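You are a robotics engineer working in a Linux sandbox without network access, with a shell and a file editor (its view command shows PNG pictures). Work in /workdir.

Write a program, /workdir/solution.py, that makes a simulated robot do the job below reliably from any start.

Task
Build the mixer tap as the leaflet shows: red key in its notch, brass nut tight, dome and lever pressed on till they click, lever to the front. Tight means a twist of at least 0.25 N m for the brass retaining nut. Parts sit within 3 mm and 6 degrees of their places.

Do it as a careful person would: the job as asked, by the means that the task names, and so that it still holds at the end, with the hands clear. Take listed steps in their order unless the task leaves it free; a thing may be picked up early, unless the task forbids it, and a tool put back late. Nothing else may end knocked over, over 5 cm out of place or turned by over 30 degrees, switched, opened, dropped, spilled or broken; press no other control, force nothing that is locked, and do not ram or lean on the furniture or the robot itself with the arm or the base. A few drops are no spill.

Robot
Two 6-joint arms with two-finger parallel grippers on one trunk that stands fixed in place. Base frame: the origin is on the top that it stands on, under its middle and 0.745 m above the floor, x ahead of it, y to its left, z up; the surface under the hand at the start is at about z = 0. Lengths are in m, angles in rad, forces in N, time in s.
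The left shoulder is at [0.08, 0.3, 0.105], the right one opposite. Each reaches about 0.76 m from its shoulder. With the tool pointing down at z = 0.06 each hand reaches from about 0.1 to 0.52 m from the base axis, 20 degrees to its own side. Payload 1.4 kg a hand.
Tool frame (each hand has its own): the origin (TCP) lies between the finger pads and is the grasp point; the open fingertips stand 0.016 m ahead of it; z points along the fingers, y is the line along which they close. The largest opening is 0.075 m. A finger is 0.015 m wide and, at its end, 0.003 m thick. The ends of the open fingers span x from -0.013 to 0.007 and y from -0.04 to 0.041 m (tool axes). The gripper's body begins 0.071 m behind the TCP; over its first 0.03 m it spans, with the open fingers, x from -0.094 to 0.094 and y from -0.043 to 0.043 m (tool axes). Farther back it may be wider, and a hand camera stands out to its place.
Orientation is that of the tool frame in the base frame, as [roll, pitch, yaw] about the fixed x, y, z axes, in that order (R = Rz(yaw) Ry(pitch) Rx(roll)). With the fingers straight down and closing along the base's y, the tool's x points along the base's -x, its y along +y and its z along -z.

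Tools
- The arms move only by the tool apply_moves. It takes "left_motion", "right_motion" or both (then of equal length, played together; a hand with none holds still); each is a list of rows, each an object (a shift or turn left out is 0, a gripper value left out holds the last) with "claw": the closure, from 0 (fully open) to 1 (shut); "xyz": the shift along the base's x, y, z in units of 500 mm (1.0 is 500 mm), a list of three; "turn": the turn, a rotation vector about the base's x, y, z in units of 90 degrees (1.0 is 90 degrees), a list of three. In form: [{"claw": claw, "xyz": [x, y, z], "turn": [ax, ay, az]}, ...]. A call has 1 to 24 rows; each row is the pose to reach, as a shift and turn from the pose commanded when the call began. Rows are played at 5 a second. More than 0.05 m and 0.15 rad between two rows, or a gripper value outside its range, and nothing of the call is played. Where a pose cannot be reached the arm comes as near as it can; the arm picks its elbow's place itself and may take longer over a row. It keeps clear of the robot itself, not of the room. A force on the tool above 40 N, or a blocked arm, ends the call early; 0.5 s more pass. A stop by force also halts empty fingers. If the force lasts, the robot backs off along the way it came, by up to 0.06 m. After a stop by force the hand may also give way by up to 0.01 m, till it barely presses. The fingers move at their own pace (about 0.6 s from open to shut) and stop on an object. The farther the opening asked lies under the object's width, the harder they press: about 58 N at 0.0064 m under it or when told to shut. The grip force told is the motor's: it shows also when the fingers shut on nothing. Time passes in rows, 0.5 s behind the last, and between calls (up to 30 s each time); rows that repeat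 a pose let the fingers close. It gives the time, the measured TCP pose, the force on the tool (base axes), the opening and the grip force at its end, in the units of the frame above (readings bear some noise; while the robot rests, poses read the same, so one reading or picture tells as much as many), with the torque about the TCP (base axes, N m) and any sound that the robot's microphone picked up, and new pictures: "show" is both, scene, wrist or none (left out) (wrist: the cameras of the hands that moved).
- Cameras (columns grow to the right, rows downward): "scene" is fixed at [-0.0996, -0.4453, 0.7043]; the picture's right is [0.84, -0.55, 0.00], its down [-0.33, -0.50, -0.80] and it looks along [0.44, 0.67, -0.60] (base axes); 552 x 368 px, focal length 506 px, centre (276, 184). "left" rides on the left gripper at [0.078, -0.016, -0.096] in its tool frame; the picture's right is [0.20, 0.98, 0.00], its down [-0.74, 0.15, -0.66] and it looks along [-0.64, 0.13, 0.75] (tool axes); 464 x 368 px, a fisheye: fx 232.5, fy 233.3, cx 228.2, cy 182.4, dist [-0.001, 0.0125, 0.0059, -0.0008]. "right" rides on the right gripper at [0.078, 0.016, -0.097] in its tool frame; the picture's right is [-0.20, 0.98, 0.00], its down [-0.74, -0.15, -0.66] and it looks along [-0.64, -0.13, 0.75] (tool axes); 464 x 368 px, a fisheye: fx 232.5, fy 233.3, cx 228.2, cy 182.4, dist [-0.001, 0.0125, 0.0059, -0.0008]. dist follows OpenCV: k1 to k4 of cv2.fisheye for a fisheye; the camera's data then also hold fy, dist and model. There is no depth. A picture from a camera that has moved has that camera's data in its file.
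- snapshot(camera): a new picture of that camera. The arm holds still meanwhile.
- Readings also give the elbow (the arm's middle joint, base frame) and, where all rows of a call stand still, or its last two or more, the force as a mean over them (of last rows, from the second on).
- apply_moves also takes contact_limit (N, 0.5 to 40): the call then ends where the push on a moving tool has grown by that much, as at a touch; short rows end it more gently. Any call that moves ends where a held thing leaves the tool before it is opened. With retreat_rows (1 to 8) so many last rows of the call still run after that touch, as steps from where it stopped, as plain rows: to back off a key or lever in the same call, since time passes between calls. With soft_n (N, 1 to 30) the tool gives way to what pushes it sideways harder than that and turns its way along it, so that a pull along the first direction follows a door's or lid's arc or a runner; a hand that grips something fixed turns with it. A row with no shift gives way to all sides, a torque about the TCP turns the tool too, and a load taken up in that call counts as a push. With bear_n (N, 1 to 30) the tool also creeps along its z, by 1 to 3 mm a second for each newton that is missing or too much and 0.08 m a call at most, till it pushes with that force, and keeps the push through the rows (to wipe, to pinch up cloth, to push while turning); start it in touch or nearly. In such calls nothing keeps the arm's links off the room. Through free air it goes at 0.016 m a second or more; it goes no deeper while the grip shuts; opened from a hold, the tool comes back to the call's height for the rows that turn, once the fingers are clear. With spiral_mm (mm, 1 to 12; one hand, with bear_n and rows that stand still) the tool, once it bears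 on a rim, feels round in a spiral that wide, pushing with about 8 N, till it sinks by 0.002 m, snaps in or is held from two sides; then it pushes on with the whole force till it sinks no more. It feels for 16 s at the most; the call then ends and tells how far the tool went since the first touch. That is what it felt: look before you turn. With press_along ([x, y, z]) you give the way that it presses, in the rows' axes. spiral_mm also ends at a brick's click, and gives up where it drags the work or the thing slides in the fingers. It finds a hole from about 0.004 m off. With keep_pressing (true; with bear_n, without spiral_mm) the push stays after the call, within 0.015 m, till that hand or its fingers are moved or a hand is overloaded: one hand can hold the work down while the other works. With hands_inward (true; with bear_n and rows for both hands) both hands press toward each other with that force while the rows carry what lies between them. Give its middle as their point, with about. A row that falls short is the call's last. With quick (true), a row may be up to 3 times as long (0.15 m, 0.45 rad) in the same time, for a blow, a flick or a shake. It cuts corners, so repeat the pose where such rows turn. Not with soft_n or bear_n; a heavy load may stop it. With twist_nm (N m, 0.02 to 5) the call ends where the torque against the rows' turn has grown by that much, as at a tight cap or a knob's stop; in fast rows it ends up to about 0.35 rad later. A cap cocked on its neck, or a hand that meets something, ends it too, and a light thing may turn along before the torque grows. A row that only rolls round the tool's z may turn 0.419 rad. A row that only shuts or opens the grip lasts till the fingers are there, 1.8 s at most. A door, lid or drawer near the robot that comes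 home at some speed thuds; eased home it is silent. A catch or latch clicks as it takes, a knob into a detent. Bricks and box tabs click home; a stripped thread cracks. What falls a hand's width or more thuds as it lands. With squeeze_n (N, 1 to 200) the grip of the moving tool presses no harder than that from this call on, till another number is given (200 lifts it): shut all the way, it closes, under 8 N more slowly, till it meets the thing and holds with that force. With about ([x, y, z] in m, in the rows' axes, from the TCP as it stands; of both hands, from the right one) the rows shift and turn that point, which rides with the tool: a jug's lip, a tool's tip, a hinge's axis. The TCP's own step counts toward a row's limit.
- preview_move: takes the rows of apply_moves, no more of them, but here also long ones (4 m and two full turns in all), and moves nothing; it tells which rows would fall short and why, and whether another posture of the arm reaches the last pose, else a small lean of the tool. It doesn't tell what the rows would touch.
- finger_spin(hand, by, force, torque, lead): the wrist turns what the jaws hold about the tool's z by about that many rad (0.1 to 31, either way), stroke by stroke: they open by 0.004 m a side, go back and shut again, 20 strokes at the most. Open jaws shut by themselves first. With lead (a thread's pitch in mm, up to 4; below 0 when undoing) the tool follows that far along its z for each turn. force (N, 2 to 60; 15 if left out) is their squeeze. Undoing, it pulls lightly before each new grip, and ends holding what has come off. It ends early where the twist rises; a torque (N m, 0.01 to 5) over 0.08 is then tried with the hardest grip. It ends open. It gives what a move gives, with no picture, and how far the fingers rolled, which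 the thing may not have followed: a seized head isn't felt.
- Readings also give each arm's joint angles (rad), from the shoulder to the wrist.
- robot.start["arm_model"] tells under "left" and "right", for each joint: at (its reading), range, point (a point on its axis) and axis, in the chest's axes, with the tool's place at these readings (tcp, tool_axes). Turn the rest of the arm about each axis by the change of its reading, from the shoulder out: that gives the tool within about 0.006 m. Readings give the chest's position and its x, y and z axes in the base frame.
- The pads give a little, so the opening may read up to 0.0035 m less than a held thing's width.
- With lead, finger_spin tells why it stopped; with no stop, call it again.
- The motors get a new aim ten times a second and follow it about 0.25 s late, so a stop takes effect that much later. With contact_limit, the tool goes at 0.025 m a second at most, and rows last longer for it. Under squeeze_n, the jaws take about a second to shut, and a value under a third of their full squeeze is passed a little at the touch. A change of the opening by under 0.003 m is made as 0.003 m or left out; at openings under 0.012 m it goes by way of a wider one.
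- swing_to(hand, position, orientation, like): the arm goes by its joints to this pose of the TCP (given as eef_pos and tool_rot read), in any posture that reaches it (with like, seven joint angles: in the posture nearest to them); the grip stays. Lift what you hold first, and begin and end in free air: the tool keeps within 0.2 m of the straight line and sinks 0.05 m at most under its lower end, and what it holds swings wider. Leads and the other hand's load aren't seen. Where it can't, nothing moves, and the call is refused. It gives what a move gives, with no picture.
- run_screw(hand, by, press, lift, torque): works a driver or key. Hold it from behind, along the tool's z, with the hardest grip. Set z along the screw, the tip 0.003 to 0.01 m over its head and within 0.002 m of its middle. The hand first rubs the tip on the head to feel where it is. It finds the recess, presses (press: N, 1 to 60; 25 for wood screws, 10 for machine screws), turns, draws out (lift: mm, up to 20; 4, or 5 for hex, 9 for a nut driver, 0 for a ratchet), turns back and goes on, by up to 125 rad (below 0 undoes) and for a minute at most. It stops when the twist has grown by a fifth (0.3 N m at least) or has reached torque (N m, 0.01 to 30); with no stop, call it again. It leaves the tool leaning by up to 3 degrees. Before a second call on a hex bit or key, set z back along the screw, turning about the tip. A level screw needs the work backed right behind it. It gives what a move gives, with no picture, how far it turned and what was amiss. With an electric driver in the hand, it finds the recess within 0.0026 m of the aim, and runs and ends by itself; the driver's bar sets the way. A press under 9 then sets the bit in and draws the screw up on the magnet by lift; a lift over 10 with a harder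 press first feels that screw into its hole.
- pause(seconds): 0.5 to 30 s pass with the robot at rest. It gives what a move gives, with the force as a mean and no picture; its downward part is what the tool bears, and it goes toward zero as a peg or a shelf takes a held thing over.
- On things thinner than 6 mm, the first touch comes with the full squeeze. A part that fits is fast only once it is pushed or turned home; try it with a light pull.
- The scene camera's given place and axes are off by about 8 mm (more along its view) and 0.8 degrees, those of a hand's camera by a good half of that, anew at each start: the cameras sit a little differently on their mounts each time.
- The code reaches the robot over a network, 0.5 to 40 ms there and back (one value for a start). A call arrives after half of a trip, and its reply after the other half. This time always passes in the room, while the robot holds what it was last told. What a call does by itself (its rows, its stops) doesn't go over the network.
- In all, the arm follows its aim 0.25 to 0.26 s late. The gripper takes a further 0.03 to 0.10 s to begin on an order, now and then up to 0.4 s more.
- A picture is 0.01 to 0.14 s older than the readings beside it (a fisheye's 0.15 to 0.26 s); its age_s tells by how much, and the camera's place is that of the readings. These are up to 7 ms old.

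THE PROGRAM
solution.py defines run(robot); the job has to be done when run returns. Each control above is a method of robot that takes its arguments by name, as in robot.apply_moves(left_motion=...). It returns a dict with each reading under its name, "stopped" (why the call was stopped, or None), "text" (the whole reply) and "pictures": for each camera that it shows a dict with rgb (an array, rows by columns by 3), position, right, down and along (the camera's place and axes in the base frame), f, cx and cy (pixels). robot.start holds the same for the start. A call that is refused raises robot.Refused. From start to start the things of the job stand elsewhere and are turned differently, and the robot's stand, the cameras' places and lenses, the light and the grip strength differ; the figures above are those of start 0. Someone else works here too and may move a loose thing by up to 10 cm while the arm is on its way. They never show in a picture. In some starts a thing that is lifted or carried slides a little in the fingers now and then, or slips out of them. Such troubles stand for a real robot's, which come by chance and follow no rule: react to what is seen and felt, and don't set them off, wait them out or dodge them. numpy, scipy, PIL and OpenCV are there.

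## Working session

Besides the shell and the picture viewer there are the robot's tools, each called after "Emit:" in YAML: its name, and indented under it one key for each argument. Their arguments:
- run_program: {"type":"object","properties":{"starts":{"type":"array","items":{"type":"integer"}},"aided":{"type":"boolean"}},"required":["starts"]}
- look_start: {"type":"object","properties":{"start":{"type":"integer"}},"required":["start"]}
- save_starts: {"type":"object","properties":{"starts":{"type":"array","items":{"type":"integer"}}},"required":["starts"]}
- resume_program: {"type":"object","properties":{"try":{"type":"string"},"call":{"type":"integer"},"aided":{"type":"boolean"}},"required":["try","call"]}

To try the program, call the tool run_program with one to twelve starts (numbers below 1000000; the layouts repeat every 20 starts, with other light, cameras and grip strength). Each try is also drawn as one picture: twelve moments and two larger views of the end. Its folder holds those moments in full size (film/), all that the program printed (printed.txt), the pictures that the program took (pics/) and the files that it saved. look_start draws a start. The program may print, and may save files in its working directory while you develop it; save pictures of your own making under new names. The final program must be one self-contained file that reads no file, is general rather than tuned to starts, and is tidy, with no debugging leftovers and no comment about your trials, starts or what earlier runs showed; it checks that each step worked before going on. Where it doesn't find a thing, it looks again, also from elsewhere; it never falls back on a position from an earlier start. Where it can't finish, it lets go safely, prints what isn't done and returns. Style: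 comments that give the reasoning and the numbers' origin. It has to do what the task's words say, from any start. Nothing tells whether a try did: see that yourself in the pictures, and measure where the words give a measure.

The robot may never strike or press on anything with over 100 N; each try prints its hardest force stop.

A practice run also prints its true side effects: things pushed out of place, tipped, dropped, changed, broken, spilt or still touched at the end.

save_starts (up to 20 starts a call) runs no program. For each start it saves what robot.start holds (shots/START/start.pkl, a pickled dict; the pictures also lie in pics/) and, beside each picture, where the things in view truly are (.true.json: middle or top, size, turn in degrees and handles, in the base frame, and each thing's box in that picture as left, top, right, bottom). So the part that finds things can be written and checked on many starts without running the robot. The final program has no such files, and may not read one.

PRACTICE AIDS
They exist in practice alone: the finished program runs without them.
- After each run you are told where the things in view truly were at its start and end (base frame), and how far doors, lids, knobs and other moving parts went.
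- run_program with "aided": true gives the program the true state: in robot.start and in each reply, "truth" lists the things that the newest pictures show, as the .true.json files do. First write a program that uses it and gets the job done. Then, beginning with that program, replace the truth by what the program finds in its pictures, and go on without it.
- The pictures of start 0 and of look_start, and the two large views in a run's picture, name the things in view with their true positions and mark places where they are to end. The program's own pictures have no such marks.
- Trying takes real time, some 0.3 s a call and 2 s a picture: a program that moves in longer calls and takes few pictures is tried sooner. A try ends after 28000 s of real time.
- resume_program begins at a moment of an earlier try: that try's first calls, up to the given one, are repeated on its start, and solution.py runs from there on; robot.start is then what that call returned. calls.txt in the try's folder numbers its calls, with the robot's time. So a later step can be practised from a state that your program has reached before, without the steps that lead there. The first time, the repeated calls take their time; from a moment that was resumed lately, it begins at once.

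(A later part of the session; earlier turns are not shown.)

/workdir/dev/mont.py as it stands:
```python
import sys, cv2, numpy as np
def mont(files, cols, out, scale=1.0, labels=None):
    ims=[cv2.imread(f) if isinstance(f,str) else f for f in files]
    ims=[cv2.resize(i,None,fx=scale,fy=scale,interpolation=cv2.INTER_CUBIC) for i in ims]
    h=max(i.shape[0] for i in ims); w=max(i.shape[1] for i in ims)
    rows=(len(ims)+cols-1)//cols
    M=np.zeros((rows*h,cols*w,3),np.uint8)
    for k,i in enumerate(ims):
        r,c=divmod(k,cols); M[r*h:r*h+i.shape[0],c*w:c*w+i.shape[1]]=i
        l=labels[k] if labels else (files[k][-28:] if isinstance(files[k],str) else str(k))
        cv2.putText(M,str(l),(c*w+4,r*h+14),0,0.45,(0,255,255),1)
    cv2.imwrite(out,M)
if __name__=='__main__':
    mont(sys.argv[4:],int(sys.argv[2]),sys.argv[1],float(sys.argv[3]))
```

```bash
cd /workdir && cat src/70_plan.py src/80_steps.py
```

```text
# ---------------------------------------------------------------- what is where

class Bench:
    """The poses of the board, the tap and the loose parts, and of the fitted parts on the tap."""

    def __init__(self):
        self.board = self.tap = None
        self.loose, self.fitted = {}, {}

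    def tap_shape(self, but=None):
        return SLAB + BODY + [solid for part, seat in self.fitted.items() if part is not but for solid in placed(part.shape, seat)]

    def things(self, but=None):
        return [(ROOM, np.eye(4)), (KIT, self.board), (self.tap_shape(but), self.tap)] \
            + [(part.shape, pose) for part, pose in self.loose.items() if part is not but]

    def floor_at(self, points):
        """The height of the table, board, mat or slab under points (x, y)."""
        heights = np.zeros(np.shape(points)[:-1])
        for (block,), pose in ((BOARD, self.board), (MAT, self.board), (SLAB, self.tap)):
            own = (points - pose[:2, 3]) @ pose[:2, :2]
            inside = ((own > block.low[:2]) & (own < block.high[:2])).all(-1)
            heights[inside] = pose[2, 3] + block.high[2]
        return heights


# ---------------------------------------------------------------- choosing grasps

PAD_END = np.array([1, 0, 14]) * MM     # tool axes; the middle of a pad's end
COMPASS = np.arange(0, 360, 7.5) * DEG
HEADINGS, LEANS = (grid.ravel() for grid in np.meshgrid(COMPASS, np.arange(8, 45, 4) * DEG))
LIFT = 0.05         # the hand comes straight down on a loose part from this height
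TUBE_GAPE = 0.055
HOVER = 0.025       # and brings a part to this height over its entry


def fingers_at(height, heading, lean):
    """Tool poses with the pads' ends at a height on the z axis."""
    return shift(z=height) @ leaning(heading, lean) @ shift(*-PAD_END)


def grasps(part):
    """Tool poses in the part's axes."""
    return fingers_at(part.tip, HEADINGS, LEANS)


def load_of(part, held):
    """The balls that cover a part, for its pose in the tool's axes."""
    return np.column_stack([carry(held, part.bulk[:, :3]), part.bulk[:, 3]])


def tightness(room):
    return np.where(room > 2 * MM, (5 * MM / np.maximum(room, MM)) ** 3, np.inf)


def lean_costs():
    """At a lean of about 16 degrees the wrist is right over the work, and the pads' ends are level."""
    return ((LEANS - 16 * DEG) / (16 * DEG)) ** 2


@functools.lru_cache(None)
def own_costs(part):
    """The cost of each grasp wherever the part is."""
    costs = lean_costs()
    if part is CARTRIDGE:
        costs[np.abs(np.sin(2 * HEADINGS)) > 0.01] = np.inf
    if part.limb:
        for opening in (part.width, (part.width + part.gape) / 2, part.gape):
            balls = hand_balls(opening)
            tools = shift(z=np.linspace(0, LIFT, 6))[:, None] @ grasps(part)
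            room = (distance_to(part.limb, carry(tools, balls[:, :3])) - balls[:, 3]).min((0, -1))
            costs += tightness(room) / 3
    return costs


def strain(hand, *tools):
    """How awkward it is to reach all of these tool poses; infinite out of reach."""
    joints = joints_for(hand.foot, inverse(hand.base) @ np.array(tools)) - hand.offsets
    room = joint_room(joints).min(0)
    # The farther out the arm is stretched, the less is known of its sag.
    reach = length(tools[0][..., :2, 3] - hand.foot[:2])
    cost = (0.12 / np.maximum(room, 0.01)) ** 2 + (np.maximum(reach - 0.3, 0) / 0.15) ** 2 + (joints[0, ..., 4] / 0.6) ** 2
    return np.where(room > JOINT_MARGIN, cost, np.inf)


def reach_costs(hand, pose, tools, lift, opening, things):
    """The cost of coming down along a pose's z to tool poses that are given in its axes."""
    tools = pose @ shift(z=np.linspace(0, lift, 4))[:, None] @ tools
    costs = strain(hand, tools[0], tools[-1])
    within = np.isfinite(costs)
    if within.any():
        costs[within] += tightness(clearance(things, *arm_balls(hand, hand.joints_to_reach(tools[:, within]), opening)).min(0))
    return costs


def part_room(part, poses, things):
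    return clearance(things, carry(poses, part.bulk[:, :3]), part.bulk[:, 3])


def fitting_costs(hand, bench, part):
    """For each grasp, the cost of putting the part on the tap, and the part's yaw there."""
    things = bench.things(part)
    costs = reach_costs(hand, bench.tap @ shift(z=part.seat), grasps(part), part.entry - part.seat + HOVER, part.gape, things)
    if part is SPOUT:
        # It can go on askew and be swivelled afterward, if its way to the front is free.
        yaws = wrap(COMPASS)
        ways = bench.tap @ shift(z=part.seat) @ turn(2, np.linspace(0, yaws, 20))
        extra = 1.5 * (yaws != 0) + np.abs(yaws) + tightness(part_room(part, ways, things[:2]).min(0) / 4)
        extra[0] = 0
    else:
        extra = np.where((COMPASS == 0) | (not part.keyed), 0, np.inf)
    table = np.array([np.roll(costs.reshape(-1, len(COMPASS)), -k, 1).ravel() + more for k, more in enumerate(extra)])
    return table.min(0), wrap(COMPASS[table.argmin(0)])


@functools.lru_cache(None)
def tube_grasps():
    """Tool poses in the spout's axes that take its tube from above, and what each costs."""
    tools, costs = [], []
    along = np.abs(np.sin(HEADINGS)) > np.cos(16 * DEG)
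    for out, roll in itertools.product((0.095, 0.125, 0.15), np.arange(-30, 31, 15) * DEG):
        tools.append(shift(0, -out, 0.0178 + 0.414 * out) @ turn(1, roll) @ fingers_at(-0.012, HEADINGS[along], LEANS[along]))
        costs.append(lean_costs()[along] + (np.cos(HEADINGS[along]) / 0.25) ** 2 + (roll / 0.35) ** 2 + (0.15 - out) / 0.04)
    return np.vstack(tools), np.concatenate(costs)


def swivel_costs(hand, bench, yaws):
    """For each grasp of the tube, the cost of leading it through these yaws."""
    tools, costs = tube_grasps()
    return costs + np.max([reach_costs(hand, bench.tap @ shift(z=SPOUT.seat) @ turn(2, yaw), tools, LIFT, TUBE_GAPE,
                                       bench.things(SPOUT)) for yaw in yaws], 0)


def spare_places(bench, part):
    """Poses on level ground, clear of all else, at which a part can wait."""
    spots = np.stack(np.meshgrid(np.arange(0.16, 0.45, 0.03), np.arange(-0.36, 0.37, 0.03)), -1).reshape(-1, 2)
    ring = carry(turn(2, COMPASS[::4]), (0.04, 0, 0))[:, :2]
    floors = bench.floor_at(spots[:, None] + ring)
    spots = np.column_stack([spots, floors[:, 0]])[np.ptp(floors, axis=1) == 0]
    poses = (pose_of(spots)[:, None] @ turn(2, COMPASS[::4] if part.keyed else [0.0])).reshape(-1, 4, 4)
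    # Lifted a little, so that only what stands beside it counts.
    return poses[part_room(part, shift(z=0.03) @ poses, bench.things(part)) > 0.012]


Move = collections.namedtuple("Move", "cost hand grasp place")


def plan(hands, bench, part, detour):
    """The best next move of a loose part: onto the tap, or to a place on its way.

    A stop on the way lets the other hand take over, or the same hand take it
    from another side. It costs detour more, for each pick is a risk.
    """
    things, tools, own = bench.things(part), grasps(part), own_costs(part)
    picks = [own + reach_costs(hand, bench.loose[part], tools, LIFT, part.gape, things) for hand in hands]
    fits = [fitting_costs(hand, bench, part)[0] for hand in hands]
    best = Move(np.inf, None, None, None)
    for hand, pick, fit in zip(hands, picks, fits):
        k = np.argmin(pick + fit)
        if pick[k] + fit[k] < best.cost:
            best = Move(pick[k] + fit[k], hand, k, None)
    onward = [own + fit for fit in fits]
    if part is not SPOUT and best.cost > detour + np.min(picks) + np.min(onward):
        places = spare_places(bench, part)

        def cheapest(before, costs_at):
            """Per hand: its grasps that are worth trying, and their costs with those at the place."""
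            for hand, costs in zip(hands, before):
                some = np.argsort(costs)[:min(40, np.isfinite(costs).sum())]
                if len(some):
                    yield hand, some, costs[some] + costs_at(hand, tools[some])

        # Reach alone bounds a place's cost from below; clearance is checked for the best only.
        bounds = detour + sum(np.min([np.full(len(places), np.inf)] + [costs.min(1) for _, _, costs in cheapest(
            before, lambda hand, some: strain(hand, places[:, None] @ some))], 0) for before in (picks, onward))
        for index in np.argsort(bounds)[:40]:
            if bounds[index] >= best.cost - 0.3:
                break
            first, second = (list(cheapest(before, lambda hand, some: reach_costs(
                hand, places[index], some, LIFT, part.gape, things))) for before in (picks, onward))
            for hand, some, costs in first:
                total = detour + costs.min() + min(entry[2].min() for entry in second)
                if total < best.cost:
                    best = Move(total, hand, some[costs.argmin()], places[index])
    if best.hand is None:
        raise Setback("no hand can bring the %s to the tap" % part.name)
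    return best


# ---------------------------------------------------------------- a part in the hand

STEP = 3 * MM       # of a descent; two steps that make no way load the soft arm with about 3 N


class Grip:
    """A part in a hand: held is its pose in the tool's axes, origin where it was taken and grasp how."""

    def __init__(self, rig, hand, part, held, origin=None, grasp=None):
        self.rig, self.hand, self.part, self.held, self.origin, self.grasp = rig, hand, part, held, origin, grasp

    def pose(self):
        return self.rig.tool(self.hand) @ self.held

    def height(self, base):
        return (inverse(base) @ self.pose())[2, 3]

    def tool_for(self, pose):
        return pose @ inverse(self.held)

    def holds(self):
        return abs(self.rig.opening(self.hand) - self.part.width) < 3 * MM

    def heading(self):
        """The way the fingers point, in the part's axes."""
        return np.arctan2(-self.held[1, 0], self.held[1, 1])

    def square(self):
        """Allow for the jaws, which centre and square the part as they shut."""
        axis = self.held[:3, 2]
        self.held = moved(self.held, np.r_[0, -self.held[1, 3], 0, np.cross(axis, unit(axis * [1, 0, 1]))])
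        if self.part is CARTRIDGE:
            self.held = self.held @ turn(2, wrap(4 * self.heading()) / 4)

    def see(self, view):
        """Measure how the part lies in the fingers; it may have slid since the last look."""
        if not self.holds():
            raise Setback("the %s is not between the fingers" % self.part.name)
        spin = 2 * DEG * bool(self.part.limb)
        fits = [fit_shape([view], self.part.shape, self.held, doubt, rider=lambda view: view.tool, heading=self.heading())
                for doubt in ([MM, 0.3 * MM, MM, 0.3 * DEG, DEG, spin], [3 * MM, 0.3 * MM, 3 * MM, 0.3 * DEG, 4 * DEG, 2 * spin])]
        held, support = fits[int(fits[1][1] > fits[0][1] + 0.04)]
        trace("held", gap(self.held, held), fits[0][1], fits[1][1])
        self.held = held

    def lower(self, base, until):
        """Go down a pose's z axis to a height. False if the part comes to rest before."""
        stalls = 0
        while self.height(base) > until:
            before = self.height(base)
            self.rig.glide(self.hand, self.tool_for(base @ shift(z=before - STEP)))
            stalls = stalls + 1 if before - self.height(base) < STEP / 4 else 0
            trace("lower", gap(np.eye(4), inverse(base) @ self.pose()), self.rig.force(self.hand))
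            if stalls == 2:
                return False
        return True

    def centred(self, base, play=0.0):
        """The base, shifted sideways till it lies within some play of the part."""
        off = (inverse(base) @ self.pose())[:2, 3]
        return base @ shift(*off * max(0, 1 - play / (length(off) + 1e-9)))

    def feel_about(self, base):
        """Dab the part on the edge that it hangs on, at the likeliest spots first. True when it drops in.

        Sliding it would not do: the arm is too soft to overcome the friction.
        """
        ledge = self.height(base)
        spots = np.stack(np.meshgrid(*[np.arange(-5, 5.1, 0.25) * MM] * 2), -1).reshape(-1, 2)
        # The camera judges worst along its line of sight.
        chance = np.exp(-0.5 * ((spots @ turn(2, self.heading())[:2, :2] / [2 * MM, 1.2 * MM]) ** 2).sum(1))
        for _ in range(40):
            here = (inverse(base) @ self.pose())[:3, 3]
            chance *= 1 - 0.7 * np.exp(-0.5 * (length(spots - here[:2]) / (0.7 * MM)) ** 2)
            spot = np.r_[spots[chance.argmax()], here[2]]
            # The lift also takes up what the command lies below the part.
            way = np.array([here, spot, spot, spot, spot]) + np.outer([3, 3, 3, 1.2, 0], STEP * UP)
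            self.rig.follow(self.hand, self.tool_for(base @ pose_of(way)))
            trace("dab", gap(np.eye(4), inverse(base) @ self.pose()), self.rig.force(self.hand), spot[:2] / MM)
            if self.height(base) < ledge - 2 * MM:
                return True
        return False

    def slide_in(self, base):
        """Lower the part till it is past every edge; returns where its way turned out to be."""
        for _ in range(4):
            if self.lower(base, self.part.snug):
                return base
            if not self.feel_about(base):
                break
            base = self.centred(base)
        raise Setback("the %s hangs on an edge, %.0f mm over its seat"
                      % (self.part.name, (self.height(base) - self.part.seat) / MM))

    def press(self, base, most):
        """Push with a growing force till the part clicks, or goes no farther under the most force (N)."""
        rig, force, stalls, step = self.rig, 0.0, 0, MM
        # The pads slide at about 25 N, so the hand may go on when the part does not.
        while stalls < 3 and not rig.clicked and self.height(base) > self.part.seat - 5 * MM:
            before = self.height(base)
            goal = self.centred(base, MM) @ shift(z=before - step)
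            rig.bear(self.hand, self.tool_for(goal), self.pose()[:3, 3], force=-force * base[:3, 2])
            trace("press", gap(np.eye(4), inverse(base) @ self.pose()), rig.force(self.hand), force)
            if rig.force(self.hand) @ base[:3, 2] >= most or force >= most:
                stalls, step = stalls + (before - self.height(base) < MM), 0
            elif before - self.height(base) < MM:
                force, step = force + 2.5, MM
            else:
                step = 2 * MM
        rig.ease(self.hand)
```

```bash
cd /workdir && cat src/90_job.py; cat dev/d0.py dev/rec.py tr.sh
```

```text
# ---------------------------------------------------------------- the job

SEEN = 0.25         # a thing is there if this share of its contours shows; bare ground gives under 0.15
PITCH = 1.5 * MM    # of the nut's thread, which takes four turns
THREAD_START = -4 * MM
SWIVELS = np.array([90, 50, 25]) * DEG
STRAIGHT = 1.2 * DEG    # at the spout's middle that is under 2 mm
TIGHT = 0.55        # N m as read: the 0.25 asked for, the wrist's friction, and a margin


def seat_of(part, yaw=0.0):
    """A part's pose on the tap when it is home. The tube's weight tips the spout within its play."""
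    droop = shift(0, 0.6 * MM, 0.5 * MM) @ turn(0, 1.4 * DEG) if part is SPOUT else np.eye(4)
    return shift(z=part.seat) @ turn(2, yaw) @ droop


class Job:
    """The steps of the leaflet, each checked before the next."""

    def __init__(self, robot):
        self.rig, self.bench, self.grip = Rig(robot), Bench(), None

    # ------------------------------------------------------------ seeing

    def begin(self):
        rig = self.rig
        views = [rig.view_of(hand, rig.robot.start["pictures"][hand.side]) for hand in rig.hands] + survey(rig, rig.hands, UNKNOWN)
        for hand in rig.hands:
            hand.find_mount([view for view in views if view.hand is hand])
        calibrate(rig.hands, views)
        locate(self.bench, views)

    def see_loose(self, part, views, doubt):
        tilt = 1.5 * DEG * (part in (SPOUT, CARTRIDGE))
        pose, support = fit_shape(views, part.shape, self.bench.loose[part],
                                  [doubt, doubt, 0.7 * doubt, tilt, tilt, 2.5 * DEG * part.keyed])
        trace("see " + part.name, gap(self.bench.loose[part], pose), support)
        if support < SEEN:
            raise Setback("the %s is not where it was" % part.name)
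        self.bench.loose[part] = pose
        return pose

    def see_tap(self, view, doubt, hiding=(), but=None):
        bench = self.bench
        pose, support = fit_shape([view], bench.tap_shape(but), bench.tap, [doubt] * 3 + [0.3 * DEG, 0.3 * DEG, 0.5 * DEG], hiding)
        trace("see tap", gap(bench.tap, pose), support)
        if support < SEEN:
            raise Setback("the tap is not where it was")
        bench.tap = pose

    def see_on_tap(self, part, view, guess):
        """A part's pose on the tap, measured near a guess."""
        bench = self.bench
        self.see_tap(view, 2 * MM, [(part.shape, bench.tap @ guess)], but=part)
        pose, support = fit_shape([view], part.shape, bench.tap @ guess,
                                  [0.5 * MM, 0.5 * MM, 3 * MM, 0.7 * DEG, 0.7 * DEG, 3 * DEG * part.keyed],
                                  [(bench.tap_shape(part), bench.tap)])
        pose = inverse(bench.tap) @ pose
        trace("on tap " + part.name, gap(np.eye(4), pose), support)
        if support < SEEN:
            raise Setback("the %s does not show on the tap" % part.name)
        return pose

    # ------------------------------------------------------------ carrying

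    def go_to(self, hand, tool):
        """Take a hand and its load to a pose, with the other hand out of the way."""
        things = self.bench.things()
        retire(self.rig, self.rig.other(hand), things)
        load = None if self.grip is None else load_of(self.grip.part, self.grip.held)
        self.rig.travel(hand, hand.joints_to_reach(tool), things, load)

    def take(self, part, hand, index):
        rig, bench, grasp = self.rig, self.bench, grasps(part)[index]
        rig.jaws(hand, part.gape)
        self.go_to(hand, bench.loose[part] @ shift(z=LIFT) @ grasp)
        views = []
        for doubt, lift in ((4 * MM, 0.4 * LIFT), (2 * MM, 0), (1.5 * MM, 0)):
            views.append(rig.look(hand))
            pose = self.see_loose(part, views[-2:], doubt)
            rig.settle(hand, pose @ shift(z=lift) @ grasp, within=1.2 * MM)
        grip = Grip(rig, hand, part, inverse(rig.tool(hand)) @ pose, pose, index)
        rig.jaws(hand, 0)
        if not grip.holds():
            raise Setback("the jaws shut to %.0f mm on the %s" % (rig.opening(hand) / MM, part.name))
        grip.square()
        self.grip = grip
        del bench.loose[part]
        rig.glide(hand, grip.tool_for(pose @ shift(z=LIFT)))
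        grip.see(rig.look(hand))

    def let_go(self, rise_by):
        """Open the jaws and draw the hand straight off."""
        rig, grip = self.rig, self.grip
        rig.jaws(grip.hand, grip.part.gape)
        self.grip = None
        rig.glide(grip.hand, shift(z=rise_by) @ rig.tool(grip.hand), step=0.015)

    def set_down(self, place):
        rig, grip = self.rig, self.grip
        self.go_to(grip.hand, grip.tool_for(place @ shift(z=LIFT)))
        grip.see(rig.look(grip.hand))
        rig.settle(grip.hand, grip.tool_for(place @ shift(z=0.008)), within=1.5 * MM)
        grip.lower(place, -0.008)
        rig.ease(grip.hand)
        self.bench.loose[grip.part] = grip.centred(place)
        self.let_go(LIFT)

    def put_on(self, yaw):
        """Bring the part in the hand over the tap, slide it on and press it."""
        rig, bench, grip = self.rig, self.bench, self.grip
        part, hand = grip.part, grip.hand

        def over(height):
            return grip.tool_for(bench.tap @ turn(2, yaw) @ shift(z=part.entry + height))

        self.go_to(hand, over(HOVER))
        for doubt, height in ((3 * MM, 0.012), (1.5 * MM, 0.005), (MM, 0.005)):
            view = rig.look(hand)
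            grip.see(view)
            self.see_tap(view, doubt, [(part.shape, grip.pose())])
            rig.settle(hand, over(height))
        base = grip.slide_in(bench.tap @ turn(2, yaw))
        if part is SPOUT:
            grip.lower(base, part.seat)
        mark("in", self, base)
        grip.press(base, part.push)
        self.let_go(part.entry + HOVER - max(grip.height(base), part.seat))

    # ------------------------------------------------------------ working on the tap

    def best_reach(self, costs_of):
        """The hand and the index at which costs_of(hand) is least."""
        costs = np.array([costs_of(hand) for hand in self.rig.hands])
        side, *index = np.unravel_index(costs.argmin(), costs.shape)
        if not np.isfinite(costs.min()):
            raise Setback("no hand can get at the tap")
        return (self.rig.hands[side], *index)

    def press_from_above(self, part):
        """Press a part home with the fingertips, which cannot slide off as the pads may."""
        rig, bench = self.rig, self.bench
        opening, height = part.crown
        tools, now = fingers_at(height, HEADINGS, LEANS), bench.fitted[part]
        # The fingertips are meant to touch, so the part counts as lower than it is.
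        things = bench.things()[:2] + [(placed(part.shape, shift(z=-0.006) @ now), bench.tap)]
        hand, k = self.best_reach(lambda hand: lean_costs() + reach_costs(hand, bench.tap @ now, tools, 0.035, opening, things))
        rig.jaws(hand, opening)
        grip = Grip(rig, hand, part, inverse(tools[k]))
        self.go_to(hand, bench.tap @ now @ shift(z=0.035) @ tools[k])
        for doubt, lift in ((3 * MM, 0.024), (1.5 * MM, 0.006)):
            self.see_tap(rig.look(hand), doubt)
            rig.settle(hand, bench.tap @ shift(z=now[2, 3] + lift) @ tools[k])
        grip.lower(bench.tap, part.seat - 0.005)
        grip.press(bench.tap, 33)
        rig.glide(hand, shift(z=0.035) @ rig.tool(hand))
        rig.jaws(hand, part.gape)
        return hand

    def screw_down(self):
        """Run the nut down in strokes of the whole hand about the tap's axis, and tighten it."""
        rig, bench = self.rig, self.bench

        def stroke_costs(hand):
            """The cost per turn of strokes, by lean, first heading and number of headings."""
            costs = own_costs(NUT) + reach_costs(hand, bench.tap @ shift(z=NUT.seat), grasps(NUT), 0.04, NUT.gape, bench.things())
            costs = costs.reshape(-1, len(COMPASS))
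            worst = np.maximum.accumulate([np.roll(costs, k, 1) for k in range(25)])
            return np.moveaxis((worst + 3) / np.maximum(np.arange(25) - 4, 1e-3)[:, None, None], 0, -1)

        hand, lean, first, count = self.best_reach(stroke_costs)
        lean, span = LEANS[lean * len(COMPASS)], COMPASS[count]
        first, turned = COMPASS[first], 0.0
        trace("strokes", hand.side, np.degrees([lean, span]))

        def tool(angle, lift=0.0):
            """The tool at the nut, so far into a stroke."""
            height = max(THREAD_START - PITCH * turned / (2 * np.pi), NUT.seat)
            return bench.tap @ fingers_at(height + NUT.tip + lift, first - angle, lean)

        def angle_now():
            now = inverse(bench.tap) @ rig.tool(hand)
            return wrap(first - span / 2 - np.arctan2(-now[0, 1], now[1, 1])) + span / 2

        def swing(angle, **options):
            return rig.follow(hand, tool(np.linspace(angle_now(), angle, int(abs(angle - angle_now()) / 0.13) + 2)[1:],
                                         -MM * bool(options)), **options)

        def grip_at(angle):
            rig.jaws(hand, NUT.gape)
            swing(angle)
            rig.settle(hand, tool(angle), within=1.5 * MM)
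            # With this squeeze the pads slip at about 0.6 N m, which spares the thread.
            if abs(rig.jaws(hand, 0, squeeze=45) - NUT.width) > 3 * MM:
                raise Setback("the jaws shut to %.0f mm on the nut" % (rig.opening(hand) / MM))

        def tighten():
            """Twist harder and harder. True once the nut stands up to it."""
            start, felt = angle_now(), [0.0]
            while len(felt) < 14 and angle_now() - start < 25 * DEG and felt[-1] < TIGHT:
                rig.bear(hand, tool(angle_now() + DEG), bench.tap[:3, 3], torque=-min(0.15 * len(felt), TIGHT) * UP)
                rig.move(hand, [{}] * 3)
                felt.append(rig.torque(hand)[2])
            trace("twist", np.round(felt, 2), np.degrees(angle_now() - start))
            rig.ease(hand)
            return np.sort(felt)[-2:].mean() > TIGHT - 0.1 or max(felt) >= TIGHT

        rig.jaws(hand, NUT.gape)
        self.go_to(hand, tool(span / 2, 0.04))
        for doubt, lift in ((3 * MM, 0.015), (1.5 * MM, 0)):
            self.see_tap(rig.look(hand), doubt)
            rig.settle(hand, tool(span / 2, lift), within=1.5 * MM)
        tight = False
        while not tight and turned < 6 * 2 * np.pi:
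            grip_at(0)
            free = swing(span, twist_nm=0.3)
            turned += angle_now()
            trace("stroke", np.degrees(turned), rig.force(hand), rig.torque(hand))
            if not free or turned > 4.3 * 2 * np.pi:
                grip_at(span / 3)
                tight = tighten()
        rig.jaws(hand, NUT.gape)
        swing(span / 2)
        rig.glide(hand, tool(span / 2, 0.04), step=0.015)
        if not tight:
            raise Setback("the nut turns without getting tight")
        return hand

    def swivel(self, goal):
        """Measure the spout's yaw from above its tube, and lead it round till that is the goal."""
        rig, bench = self.rig, self.bench

        def measure(hand):
            yaw = yaw_of(self.see_on_tap(SPOUT, rig.look(hand), bench.fitted[SPOUT]))
            bench.fitted[SPOUT] = seat_of(SPOUT, yaw)
            return yaw

        for _ in range(6):
            yaw = yaw_of(bench.fitted[SPOUT])
            # Shorter ways cost more, but may be easier to reach.
            ends = yaw + np.clip(goal - yaw, -SWIVELS, SWIVELS)
            hand, way, k = self.best_reach(lambda hand: [
                swivel_costs(hand, bench, np.linspace(yaw, end, 4)) + 4 * abs(goal - end) for end in ends])
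            end = ends[way]

            def tool(angle, lift=0.0):
                return bench.tap @ shift(z=SPOUT.seat + lift) @ turn(2, angle) @ tube_grasps()[0][k]

            rig.jaws(hand, TUBE_GAPE)
            self.go_to(hand, tool(yaw, LIFT))
            yaw = measure(hand)
            if abs(goal - yaw) > STRAIGHT:
                rig.glide(hand, tool(yaw, LIFT / 2))
                rig.settle(hand, tool(yaw), within=2 * MM)
                # A light grip centres the tube and lets it slide.
                rig.jaws(hand, 0, squeeze=8)
                rig.follow(hand, tool(np.linspace(yaw, end, int(abs(end - yaw) / 0.06) + 2)[1:]))
                rig.settle(hand, tool(end), within=MM)
                rig.jaws(hand, TUBE_GAPE)
                bench.fitted[SPOUT] = seat_of(SPOUT, end)
                rig.glide(hand, tool(end, LIFT), step=0.015)
                yaw = measure(hand)
            if abs(goal - yaw) < 1.5 * STRAIGHT:
                return
        raise Setback("the spout does not stay where it is turned to")

    # ------------------------------------------------------------ the leaflet's steps

    def clear_way_to(self, part):
        """Swivel the spout aside if its tube hangs over a part that is wanted."""
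        bench = self.bench
        now = yaw_of(bench.fitted[SPOUT])
        yaws = now + np.arange(-120, 121, 10) * DEG
        tubes = carry(bench.tap @ turn(2, yaws), SPOUT.bulk[:, :3])
        apart = np.min([length(tubes[..., :2] - pose[:2, 3]).min(1) for pose in bench.loose.values()], 0)
        if length(tubes[len(yaws) // 2, :, :2] - bench.loose[part][:2, 3]).min() < 0.09:
            free = part_room(SPOUT, bench.tap @ shift(z=SPOUT.seat) @ turn(2, np.linspace(now, yaws, 20)), bench.things()[:2]).min(0)
            self.swivel(yaws[np.argmax(np.where(free > 0.015, np.minimum(apart, 0.12) - 0.02 * np.abs(yaws - now), -1))])

    def fetch(self, part):
        """Get a part into a hand that can put it on the tap. Returns its yaw there."""
        rig, bench = self.rig, self.bench
        for detour in (4, 8, np.inf, np.inf):
            place = None
            if self.grip is None:
                if part is not SPOUT:
                    self.clear_way_to(part)
                move = plan(rig.hands, bench, part, detour)
                trace("plan", part.name, move.hand.side, move.cost, np.degrees([HEADINGS[move.grasp], LEANS[move.grasp]]), move.place is None)
                self.take(part, move.hand, move.grasp)
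                place = move.place
            if place is None:
                costs, yaws = fitting_costs(self.grip.hand, bench, part)
                if np.isfinite(costs[self.grip.grasp]):
                    return yaws[self.grip.grasp]
            self.set_down(self.grip.origin if place is None else place)
        raise Setback("no hand can bring the %s to the tap" % part.name)

    def fit(self, part):
        """Get a part from where it is onto its seat."""
        rig, bench = self.rig, self.bench
        if part not in bench.fitted:
            yaw = self.fetch(part)
            hand = self.grip.hand
            mark("taken", self, yaw)
            self.put_on(yaw)
            guess = shift(z=THREAD_START) if part is NUT else seat_of(part, yaw)
            seen = self.see_on_tap(part, rig.look(hand), guess)
            bench.fitted[part] = seat_of(part, yaw_of(seen)) if part is SPOUT else shift(z=seen[2, 3]) if part.crown is not None and not rig.clicked else guess
        if part is NUT:
            hand = self.screw_down()
        elif part.crown is not None and not rig.clicked:
            hand = self.press_from_above(part)
        else:
            return
        self.see_on_tap(part, rig.look(hand), seat_of(part))
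        bench.fitted[part] = seat_of(part)

    # ------------------------------------------------------------ after a setback

    def draw_back(self):
        """Take the load off the arms and raise them, with the part if a hand still has it."""
        rig = self.rig
        for hand in rig.hands:
            if rig.tool(hand)[2, 3] > 0.215:
                continue
            rig.ease(hand)
            grip = self.grip if self.grip is not None and self.grip.hand is hand else None
            if grip is not None and grip.holds():
                above = self.bench.tap[2, 3] + grip.part.entry + HOVER - grip.pose()[2, 3]
                rig.glide(hand, shift(z=np.clip(above, 0.005, 0.11)) @ rig.tool(hand), step=0.005)
            else:
                if rig.opening(hand) > 5 * MM:
                    rig.jaws(hand, rig.opening(hand) + 0.015)
                rise(rig, hand, 0.215)

    def look_again(self):
        """Find everything anew that is not in a hand."""
        rig, bench = self.rig, self.bench
        if self.grip is not None and not self.grip.holds():
            self.grip = None
        busy = [] if self.grip is None else [self.grip.hand]
        views = [rig.look(hand) for hand in busy]
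        views += survey(rig, [hand for hand in rig.hands if hand not in busy], bench.things() + UNKNOWN)
        locate(bench, views, self.grip and self.grip.part)

    def insist(self, step, *what):
        """Do a step, and after a setback look again and try anew."""
        for tries_left in range(5, -1, -1):
            try:
                if tries_left < 5:
                    self.draw_back()
                    self.look_again()
                return step(*what)
            except Setback as why:
                print("Setback: %s" % why)
                trace("setback", why)
                if not tries_left:
                    raise


def run(robot):
    job = Job(robot)
    job.begin()
    for part in PARTS:
        job.rig.clicked = False
        job.insist(job.fit, part)
        mark("fitted", job, part)
    job.insist(job.swivel, 0)
    for hand in job.rig.hands:
        retire(job.rig, hand, job.bench.things())
NAMES={'granite offcut with the tap body':'tap','swivel spout':'spout','tap cartridge':'cartridge','brass retaining nut':'nut','chrome dome':'dome','tap lever':'lever','tap kit board':'board','mixer tap leaflet':'leaflet'}
def true_poses(things):
    o={}
    for t in things:
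        n=NAMES.get(t['name']); c=np.array(t['centre']); Y=turn(2,t['yaw']*DEG)
        if n=='tap': o[n]=shift(c[0],c[1],t['foot_top_z'][1])@Y@shift(y=0.0453)
        elif n=='spout': o[n]=shift(*c)@Y@turn(0,t['tilt']*DEG)@shift(0,0.081,-0.0455)
        elif n=='board': o[n]=shift(c[0],c[1],0.009)@Y@turn(2,np.pi/2)
        elif n=='leaflet': o[n]=shift(c[0],c[1],0)@Y
        elif n: o[n]=shift(*c)@Y@shift(0,{'lever':.0405,'cartridge':.0015}.get(n,0),-{'lever':.0158,'cartridge':.0337,'nut':.007,'dome':.0142}[n])
    return o
BY={p.name:p for p in PARTS}
def truth(robot):
    T={}
    for l in robot.log: T.update(true_poses(l[2].get('truth',[])))
    return T
def mm(g): return (np.asarray(g)*np.repeat([1000,57.3],3)[:len(g)]).round(1)
def tr(name):
    for l in REC.log[::-1]:
        for t in l[2].get('truth',[]):
            if NAMES.get(t['name'])==name: return (t['centre'],t['yaw'],t['tilt'],t['foot_top_z'][0])
def fmt(a):
    if isinstance(a,np.ndarray): return ' '.join('%g'%v for v in (mm(a) if a.shape==(6,) else a.round(2))).join('[]')
    return '%.2f'%a if isinstance(a,float) else str(a)
CUR=[None]; OUT=[]
def trace(tag,*a):
    if tag=='plan': CUR[0]=a[0]
    line='%d %s %s'%(BASE+len(REC.log)-1,tag,' '.join(fmt(x) for x in a))
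    if tag.split()[0] in('lower','dab','press','held','stroke','twist','on') and CUR[0] and tr(CUR[0]): line+=' T'+str(tr(CUR[0]))
    open('trace.txt','a').write(line+'\n')
    if tag.split()[0] in('plan',): print(line[:110])
BASE=0
def mark(tag,job,*more):
    """state for resuming"""
    n=BASE+len(REC.log)-1; g=job.grip; b=job.bench
    more=[m.name if isinstance(m,Part) else m for m in more]
    pickle.dump(dict(hands=[h.__dict__ for h in job.rig.hands],lead=job.rig.lead,board=b.board,tap=b.tap,loose={p.name:v for p,v in b.loose.items()},fitted={p.name:v for p,v in b.fitted.items()},
       grip=g and (g.hand.side,g.part.name,g.held,g.origin,g.grasp),more=more,tag=tag),open('state%d.pkl'%n,'wb'))
    open('trace.txt','a').write('%d STATE %s\n'%(n,tag))
def load_state(robot,run,n):
    global BASE; BASE=n
    d=pickle.load(open('/workdir/runs/%s/state%d.pkl'%(run,n),'rb'))
    job=Job.__new__(Job); rig=job.rig=Rig.__new__(Rig); rig.robot=robot; rig.reply=robot.start; rig.rng=np.random.default_rng(0); rig.hands=[]; rig.lead=d['lead']; rig.clicked=False
    for hd in d['hands']:
        h=Hand.__new__(Hand); h.__dict__.update(hd); rig.hands.append(h)
    b=job.bench=Bench(); b.board=d['board']; b.tap=d['tap']; b.loose={BY[k]:v for k,v in d['loose'].items()}; b.fitted={BY[k]:v for k,v in d['fitted'].items()}
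    g=d['grip']; job.grip=g and Grip(rig,rig.hands[g[0]=='right'],BY[g[1]],*g[2:]); CUR[0]=g and g[1]
    return job,d['more']
if 'locate' not in globals():
  def locate(b,views,held=None):
    T=truth(REC); b.board=T['board']
    b.tap=fit_shape(views,b.tap_shape(),T['tap'],[.003,.003,.002,.005,.005,.02])[0]
    for P in PARTS:
        if P not in b.fitted and P is not held: b.loose[P]=fit_shape(views,P.shape,T[P.name],[.003,.003,.002,.05*(P is SPOUT),.03*(P is SPOUT),.05*P.keyed])[0]


import pickle, time, traceback
class Rec:
    def __init__(s, robot):
        s.r = robot; s.start = robot.start; s.Refused = robot.Refused; s.log = [('start', {}, robot.start)]
    def __getattr__(s, name):
        f = getattr(s.r, name)
        def g(**kw):
            r = f(**kw); s.log.append((name, kw, r))
            t = r.get('text', '')
            if (r.get('stopped') and 'torque' not in r['stopped']) or 'out of reach' in t or r.get('heard'):
                line='%d !! %s %s %s' % (BASE+len(s.log) - 1, (r.get('stopped') or '')[:90], r.get('heard') or '', [l[-70:] for l in t.split('\n') if 'out of reach' in l] or '')
                print(line); open('trace.txt','a').write(line+'\n')
            return r
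        return g
    def save(s): pickle.dump(s.log, open('log.pkl', 'wb'))
np.set_printoptions(precision=4, suppress=True, linewidth=170)
_inner = globals().get('run')
def run(robot):
    global REC
    rec = REC = Rec(robot); t0=time.time()
    try: (globals().get('dev') or _inner)(rec)
    except Setback as e: print('SETBACK',e)
    except Exception: print(traceback.format_exc(limit=-3)[-900:])
    finally: rec.save(); print('real %.0f s'%(time.time()-t0))
#!/bin/bash
# tr.sh RUN_startS [from] [to] : compact trace
awk -v a=${2:-0} -v b=${3:-99999} '$1>=a && $1<=b' runs/$1/trace.txt | cut -c1-150 | awk '{k=$2; if((k=="lower"||k=="press"||k=="stroke")&&k==p){n++; last=$0; next} if(n>0){print last}; n=0; if(k!="STATE")print; p=k}'
```

```bash
cd /workdir && cat dev/lib.py dev/dims.py; ls runs runs/026_start4 dev/cache; ls start0 start0/pics
```

```text
import glob,pickle,json,sys,time
sys.path.insert(0,'/workdir/dev')
from mont import mont
for _f in sorted(glob.glob('/workdir/src/*.py')): exec(compile(open(_f).read(),_f,'exec'))
np.set_printoptions(precision=4,suppress=True,linewidth=170)
def L(run):
    return pickle.load(open(glob.glob('/workdir/runs/%03d*/log.pkl'%run)[0] if isinstance(run,int) else '/workdir/runs/%s/log.pkl'%run,'rb'))
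def state(log,i):
    while 'left_eef_pos' not in log[i][2]: i-=1
    return log[i][2]
def read_pose(r,h): return pose_of(r[h+'_eef_pos'],Rotation.from_euler('xyz',r[h+'_tool_rot']).as_matrix())
def V(log,i,cam=None):
    d=log[i][2]['pictures']; cam=cam or list(d)[0]; v=View(d[cam])
    if cam!='scene':
        s=state(log,i); v.hand=cam; v.reading=read_pose(s,cam); v.tool=v.reading; v.opening=s[cam+'_gripper_width']; v.mount=inverse(v.reading)@v.pose
    return v
def gam(im,g=0.7): return (255*(im/255.)**g).astype(np.uint8)
def draw(v,pts=(),centre=None,half=None,out=400,g=0.7,rot=None):
    """pts: list of Nx3 base-frame arrays; upright crop about centre (+-half m) or the whole picture"""
    cols=[(0,255,0),(0,0,255),(255,128,0),(0,255,255),(255,0,255)]
    if centre is None:
        s=out/368; im=cv2.resize(gam(v.rgb[...,::-1],g),None,fx=s,fy=s,interpolation=cv2.INTER_CUBIC); f=lambda P:(v.project(P)+.5)*s-.5
    else:
        T=np.array(centre,float); a=unit(T-v.eye); r=unit(np.cross(a,UP)); d=np.cross(a,r); res=2*half/out; D=length(T-v.eye)
        x,y=np.meshgrid((np.arange(out)-out/2)*res,(np.arange(out)-out/2)*res)
        im=gam(sample(v.rgb,v.project(T+x[...,None]*r+y[...,None]*d),cv2.INTER_CUBIC)[...,::-1],g).copy()
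        f=lambda P:np.c_[(P-v.eye)@r,(P-v.eye)@d]/((P-v.eye)@a)[:,None]*D/res+out/2
    for k,P in enumerate(pts):
        if len(P):
            for u in f(np.asarray(P)):
                if np.abs(u).max()<5000: cv2.circle(im,(int(u[0]*16),int(u[1]*16)),12,cols[k%5],-1,cv2.LINE_AA,4)
    if centre is None and v.hand and rot is not False: im=cv2.rotate(im,cv2.ROTATE_180)
    return im
def outline(v,shape,pose,px=4,hiding=()):
    back=inverse(pose); e=carry(back,v.eye)
    return carry(pose,seen_contours(shape,e,px*length(e)/v.focal[0],[(o,back@p) for o,p in hiding])[0])
def start(s): return [('start',{},pickle.load(open('/workdir/shots/%d/start.pkl'%s,'rb')))]
def HV(log,i,hands,cam=None):
    v=V(log,i,cam); v.hand=hands[v.hand]; v.hand.place(v); v.i=i; return v
def calib(log,idx,st=None):
    hands={h:Hand(h,st or log[0][2]) for h in('left','right')}
    views=[HV(log,i,hands,h) for i in idx for h in (log[i][2].get('pictures') or {}) if h!='scene']
    q=[hd.find_mount([v for v in views if v.hand is hd][:6]) for hd in hands.values()]
    return hands,views,q,calibrate(list(hands.values()),views)
NAMES={'granite offcut with the tap body':'tap','swivel spout':'spout','tap cartridge':'cartridge','brass retaining nut':'nut','chrome dome':'dome','tap lever':'lever','tap kit board':'board','mixer tap leaflet':'leaflet'}
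def true_poses(things):
    o={}
    for t in things:
        n=NAMES.get(t['name']); c=np.array(t['centre']); Y=turn(2,t['yaw']*DEG)
        if n=='tap': o[n]=shift(c[0],c[1],t['foot_top_z'][1])@Y@shift(y=0.0453)
        elif n=='spout': o[n]=shift(*c)@Y@turn(0,t['tilt']*DEG)@shift(0,0.081,-0.0455)
        elif n=='board': o[n]=shift(c[0],c[1],0.009)@Y@turn(2,np.pi/2)
        elif n=='leaflet': o[n]=shift(c[0],c[1],0)@Y
        elif n: o[n]=shift(*c)@Y@shift(0,{'lever':.0405,'cartridge':.0015}.get(n,0),-{'lever':.0158,'cartridge':.0337,'nut':.007,'dome':.0142}[n])
    return o
def S(s):
    log=pickle.load(open(glob.glob('/workdir/runs/00[789]_start%d/log.pkl'%s)[0],'rb'))
    T={}
    for l in log: T.update(true_poses(l[2].get('truth',[])))
    return log,T
def SC(s,fresh=False):
    """calibrated survey of start s (cached poses)"""
    import os
    log,T=S(s); idx=[i for i,l in enumerate(log) if l[2].get('pictures')]; f='/workdir/dev/cache/s%d.pkl'%s
    if fresh or not os.path.exists(f):
        hands,views,q,n=calib(log,idx); os.makedirs('/workdir/dev/cache',exist_ok=True)
        pickle.dump(({k:h.__dict__ for k,h in hands.items()},[v.pose for v in views],q,n),open(f,'wb'))
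    hd,poses,q,n=pickle.load(open(f,'rb'))
    hands={k:Hand(k,log[0][2]) for k in hd}
    for k in hd: hands[k].__dict__.update(hd[k])
    views=[HV(log,i,hands,h) for i in idx for h in log[i][2]['pictures'] if h!='scene']
    for v,p in zip(views,poses): v.pose=p; v.tool=p@inverse(v.hand.mount)
    return hands,views,T,(q,n)
def ST(f):
    d=pickle.load(open('/workdir/runs/'+f,'rb')); hands={}
    for hd in d['hands']:
        h=Hand.__new__(Hand); h.__dict__.update(hd); hands[h.side]=h
    return hands,d
def mm(g): return (np.asarray(g)*np.repeat([1000,57.3],3)[:len(g)]).round(1)
def pics(log): return [i for i,l in enumerate(log) if l[2].get('pictures')]

BY={p.name:p for p in PARTS}
def bench_of(T):
    b=Bench(); b.board=T['board']; b.tap=T['tap']; b.loose={P:T[P.name] for P in PARTS}; return b
def HB(s):
    log,T=S(s); hd=pickle.load(open('/workdir/dev/cache/s%d.pkl'%s,'rb'))[0]
    hands=[Hand(k,log[0][2]) for k in('left','right')]
    for h in hands: h.__dict__.update(hd[h.side])
    return hands,bench_of(T)
def R(run):
    """log, hands and the latest state of a run"""
    log=L(run); fs=sorted(glob.glob('/workdir/runs/%s/state*.pkl'%run),key=lambda f:int(f.split('state')[-1][:-4]))
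    return log,ST(fs[0].split('runs/')[1])[0]
def TT(log,i):
    T={}
    for l in log[:i+1]: T.update(true_poses(l[2].get('truth',[])))
    return T
exec(open('/workdir/dev/lib.py').read())
from scipy.spatial import cKDTree
def fit_dims(build,d0,sig,groups,blurs=(3,2,1.5,1,0.8),pv=(0.0007,0.002),verbose=True):
    """groups: list of (views, pose, doubt6, rider). each view has own small error pv. returns dims, poses per view"""
    keys=[k for k in d0 if sig.get(k,sig['*'])>0]; S=np.array([sig.get(k,sig['*']) for k in keys])
    items=[(g,v) for g,G in enumerate(groups) for v in G[0]]
    nd=len(keys); ng=len(groups); x=np.zeros(nd+6*ng+6*len(items)); PV=np.repeat(pv,3)
    def dims(x): return dict(d0,**{k:d0[k]+s*a for k,s,a in zip(keys,S,x)})
    def pose(x,n):
        g,v=items[n]; G=groups[g]
        T=G[1]@twist(x[nd+6*g:nd+6*g+6]*np.array(G[2],float))
        if len(G)>3 and G[3]: T=v.tool@T
        return T@twist(x[nd+6*ng+6*n:][:6]*PV)
    def allc(shape,e,sp):
        o=[]
        for s in shape:
            p,d=s.contours(carry(inverse(s.pose),e),sp); o.append((carry(s.pose,p),d@s.pose[:3,:3].T))
        return np.vstack([a for a,b in o]),np.vstack([b for a,b in o])
    for blur in blurs:
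        sh=build(dims(x)); pert=[]
        for k in range(nd):
            y=x.copy(); y[k]+=0.02/S[k]; pert.append(build(dims(y)))
        A=[];b=[];sup=[]
        for n,(g,v) in enumerate(items):
            T=pose(x,n); e=carry(inverse(T),v.eye); sp=2*length(e)/v.focal[0]
            p,d=seen_contours(sh,e,sp); u=v.project(carry(T,p)); k=v.shows(u); p,d,u=p[k],d[k],u[k]
            if len(p)<5: continue
            t=unit(v.project(carry(T,p+d*1e-4))-u); N=np.c_[t[:,1],-t[:,0]]
            o,s=edge_peaks(v,u,N,np.ceil(3*blur)); s=s*np.exp(-.5*(o/blur)**2); j=s.argmax(1); r=np.arange(len(j)); w=np.sqrt(s[r,j]); sup.append(s[r,j].mean())
            J=np.zeros((len(p),len(x)))
            def foot(shape):
                q,dq=allc(shape,e,sp/3); i=cKDTree(np.c_[q,np.abs(dq)*.002]).query(np.c_[p,np.abs(d)*.002])[1]; q,dq=q[i],dq[i]
                return v.project(carry(T,q+dq*((p-q)*dq).sum(1)[:,None]))
            u0=foot(sh)
            for k in range(nd): J[:,k]=np.clip(((foot(pert[k])-u0)*N).sum(1)/0.02,-4,4)*S[k]
            for k in list(range(nd+6*g,nd+6*g+6))+list(range(nd+6*ng+6*n,nd+6*ng+6*n+6)):
                y=x.copy(); y[k]+=1e-3; J[:,k]=((v.project(carry(pose(y,n),p))-u)*N).sum(1)/1e-3
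            A.append(J*w[:,None]); b.append(o[r,j]*w)
        A=np.vstack(A); b=np.concatenate(b); H=A.T@A+np.eye(len(x))
        x=x+np.linalg.solve(H,A.T@b-x)
    sd=np.sqrt(np.diag(np.linalg.inv(H)))[:nd]*S; D=dims(x)
    if verbose: print(' '.join('%s=%.2f(%.2f)'%(k,D[k],s) for k,s in zip(keys,sd)),'support',np.round(sup,2))
    return D,[pose(x,n) for n in range(len(items))],[v for g,v in items]
def load0():
    hands={}
    for k,d in pickle.load(open('dev/hands0.pkl','rb')).items(): hands[k]=Hand.__new__(Hand); hands[k].__dict__.update(d)
    log=L(4); W={}
    for i,p in pickle.load(open('dev/poses4.pkl','rb')).items():
        v=W[i]=HV(log,i,hands); v.pose=p; v.tool=p@inverse(v.hand.mount)
    return hands,W
def load0():
    import os
    log=L(4); idx=pics(log); f='/workdir/dev/cache/r4.pkl'
    if not os.path.exists(f):
        hands,views,q,n=calib(log,idx); print(q,n,len(views))
        pickle.dump(({k:h.__dict__ for k,h in hands.items()},[v.pose for v in views]),open(f,'wb'))
    hd,poses=pickle.load(open(f,'rb')); hands={k:Hand(k,log[0][2]) for k in hd}
    for k in hd: hands[k].__dict__.update(hd[k])
    views=[HV(log,i,hands,h) for i in idx for h in log[i][2]['pictures'] if h!='scene']
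    for v,p in zip(views,poses): v.pose=p; v.tool=p@inverse(v.hand.mount)
    return hands,dict(enumerate(views))
dev/cache:
r4.pkl
s0.pkl
s1.pkl
s10.pkl
s11.pkl
s12.pkl
s13.pkl
s14.pkl
s15.pkl
s16.pkl
s17.pkl
s18.pkl
s19.pkl
s2.pkl
s3.pkl
s4.pkl
s5.pkl
s6.pkl
s7.pkl
s8.pkl
s9.pkl

runs:
002_start1
003_start0
004_start0
005_start0
006_start0
007_start1
008_start0
008_start10
008_start2
008_start3
008_start4
008_start5
008_start6
008_start7
008_start8
008_start9
009_start11
009_start12
009_start13
009_start14
009_start15
009_start16
009_start17
009_start18
009_start19
010_start2
011_start2
012_start2
013_start2
014_start2
015_start2
016_start2
017_start2
018_start2
019_start2
020_start2
021_start2
022_start0
023_start0
023_start2
024_start2
025_start2
026_start1
026_start10
026_start13
026_start18
026_start4
026_start6

runs/026_start4:
calls.txt
film
film.png
log.pkl
pics
printed.txt
solution.py
state127.pkl
state144.pkl
state169.pkl
state186.pkl
state209.pkl
state307.pkl
state353.pkl
state369.pkl
state381.pkl
state415.pkl
state427.pkl
state442.pkl
state45.pkl
state81.pkl
state92.pkl
trace.txt
start0:
pics

start0/pics:
000_left.json
000_left.png
000_right.json
000_right.png
000_scene.json
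000_scene.png
```

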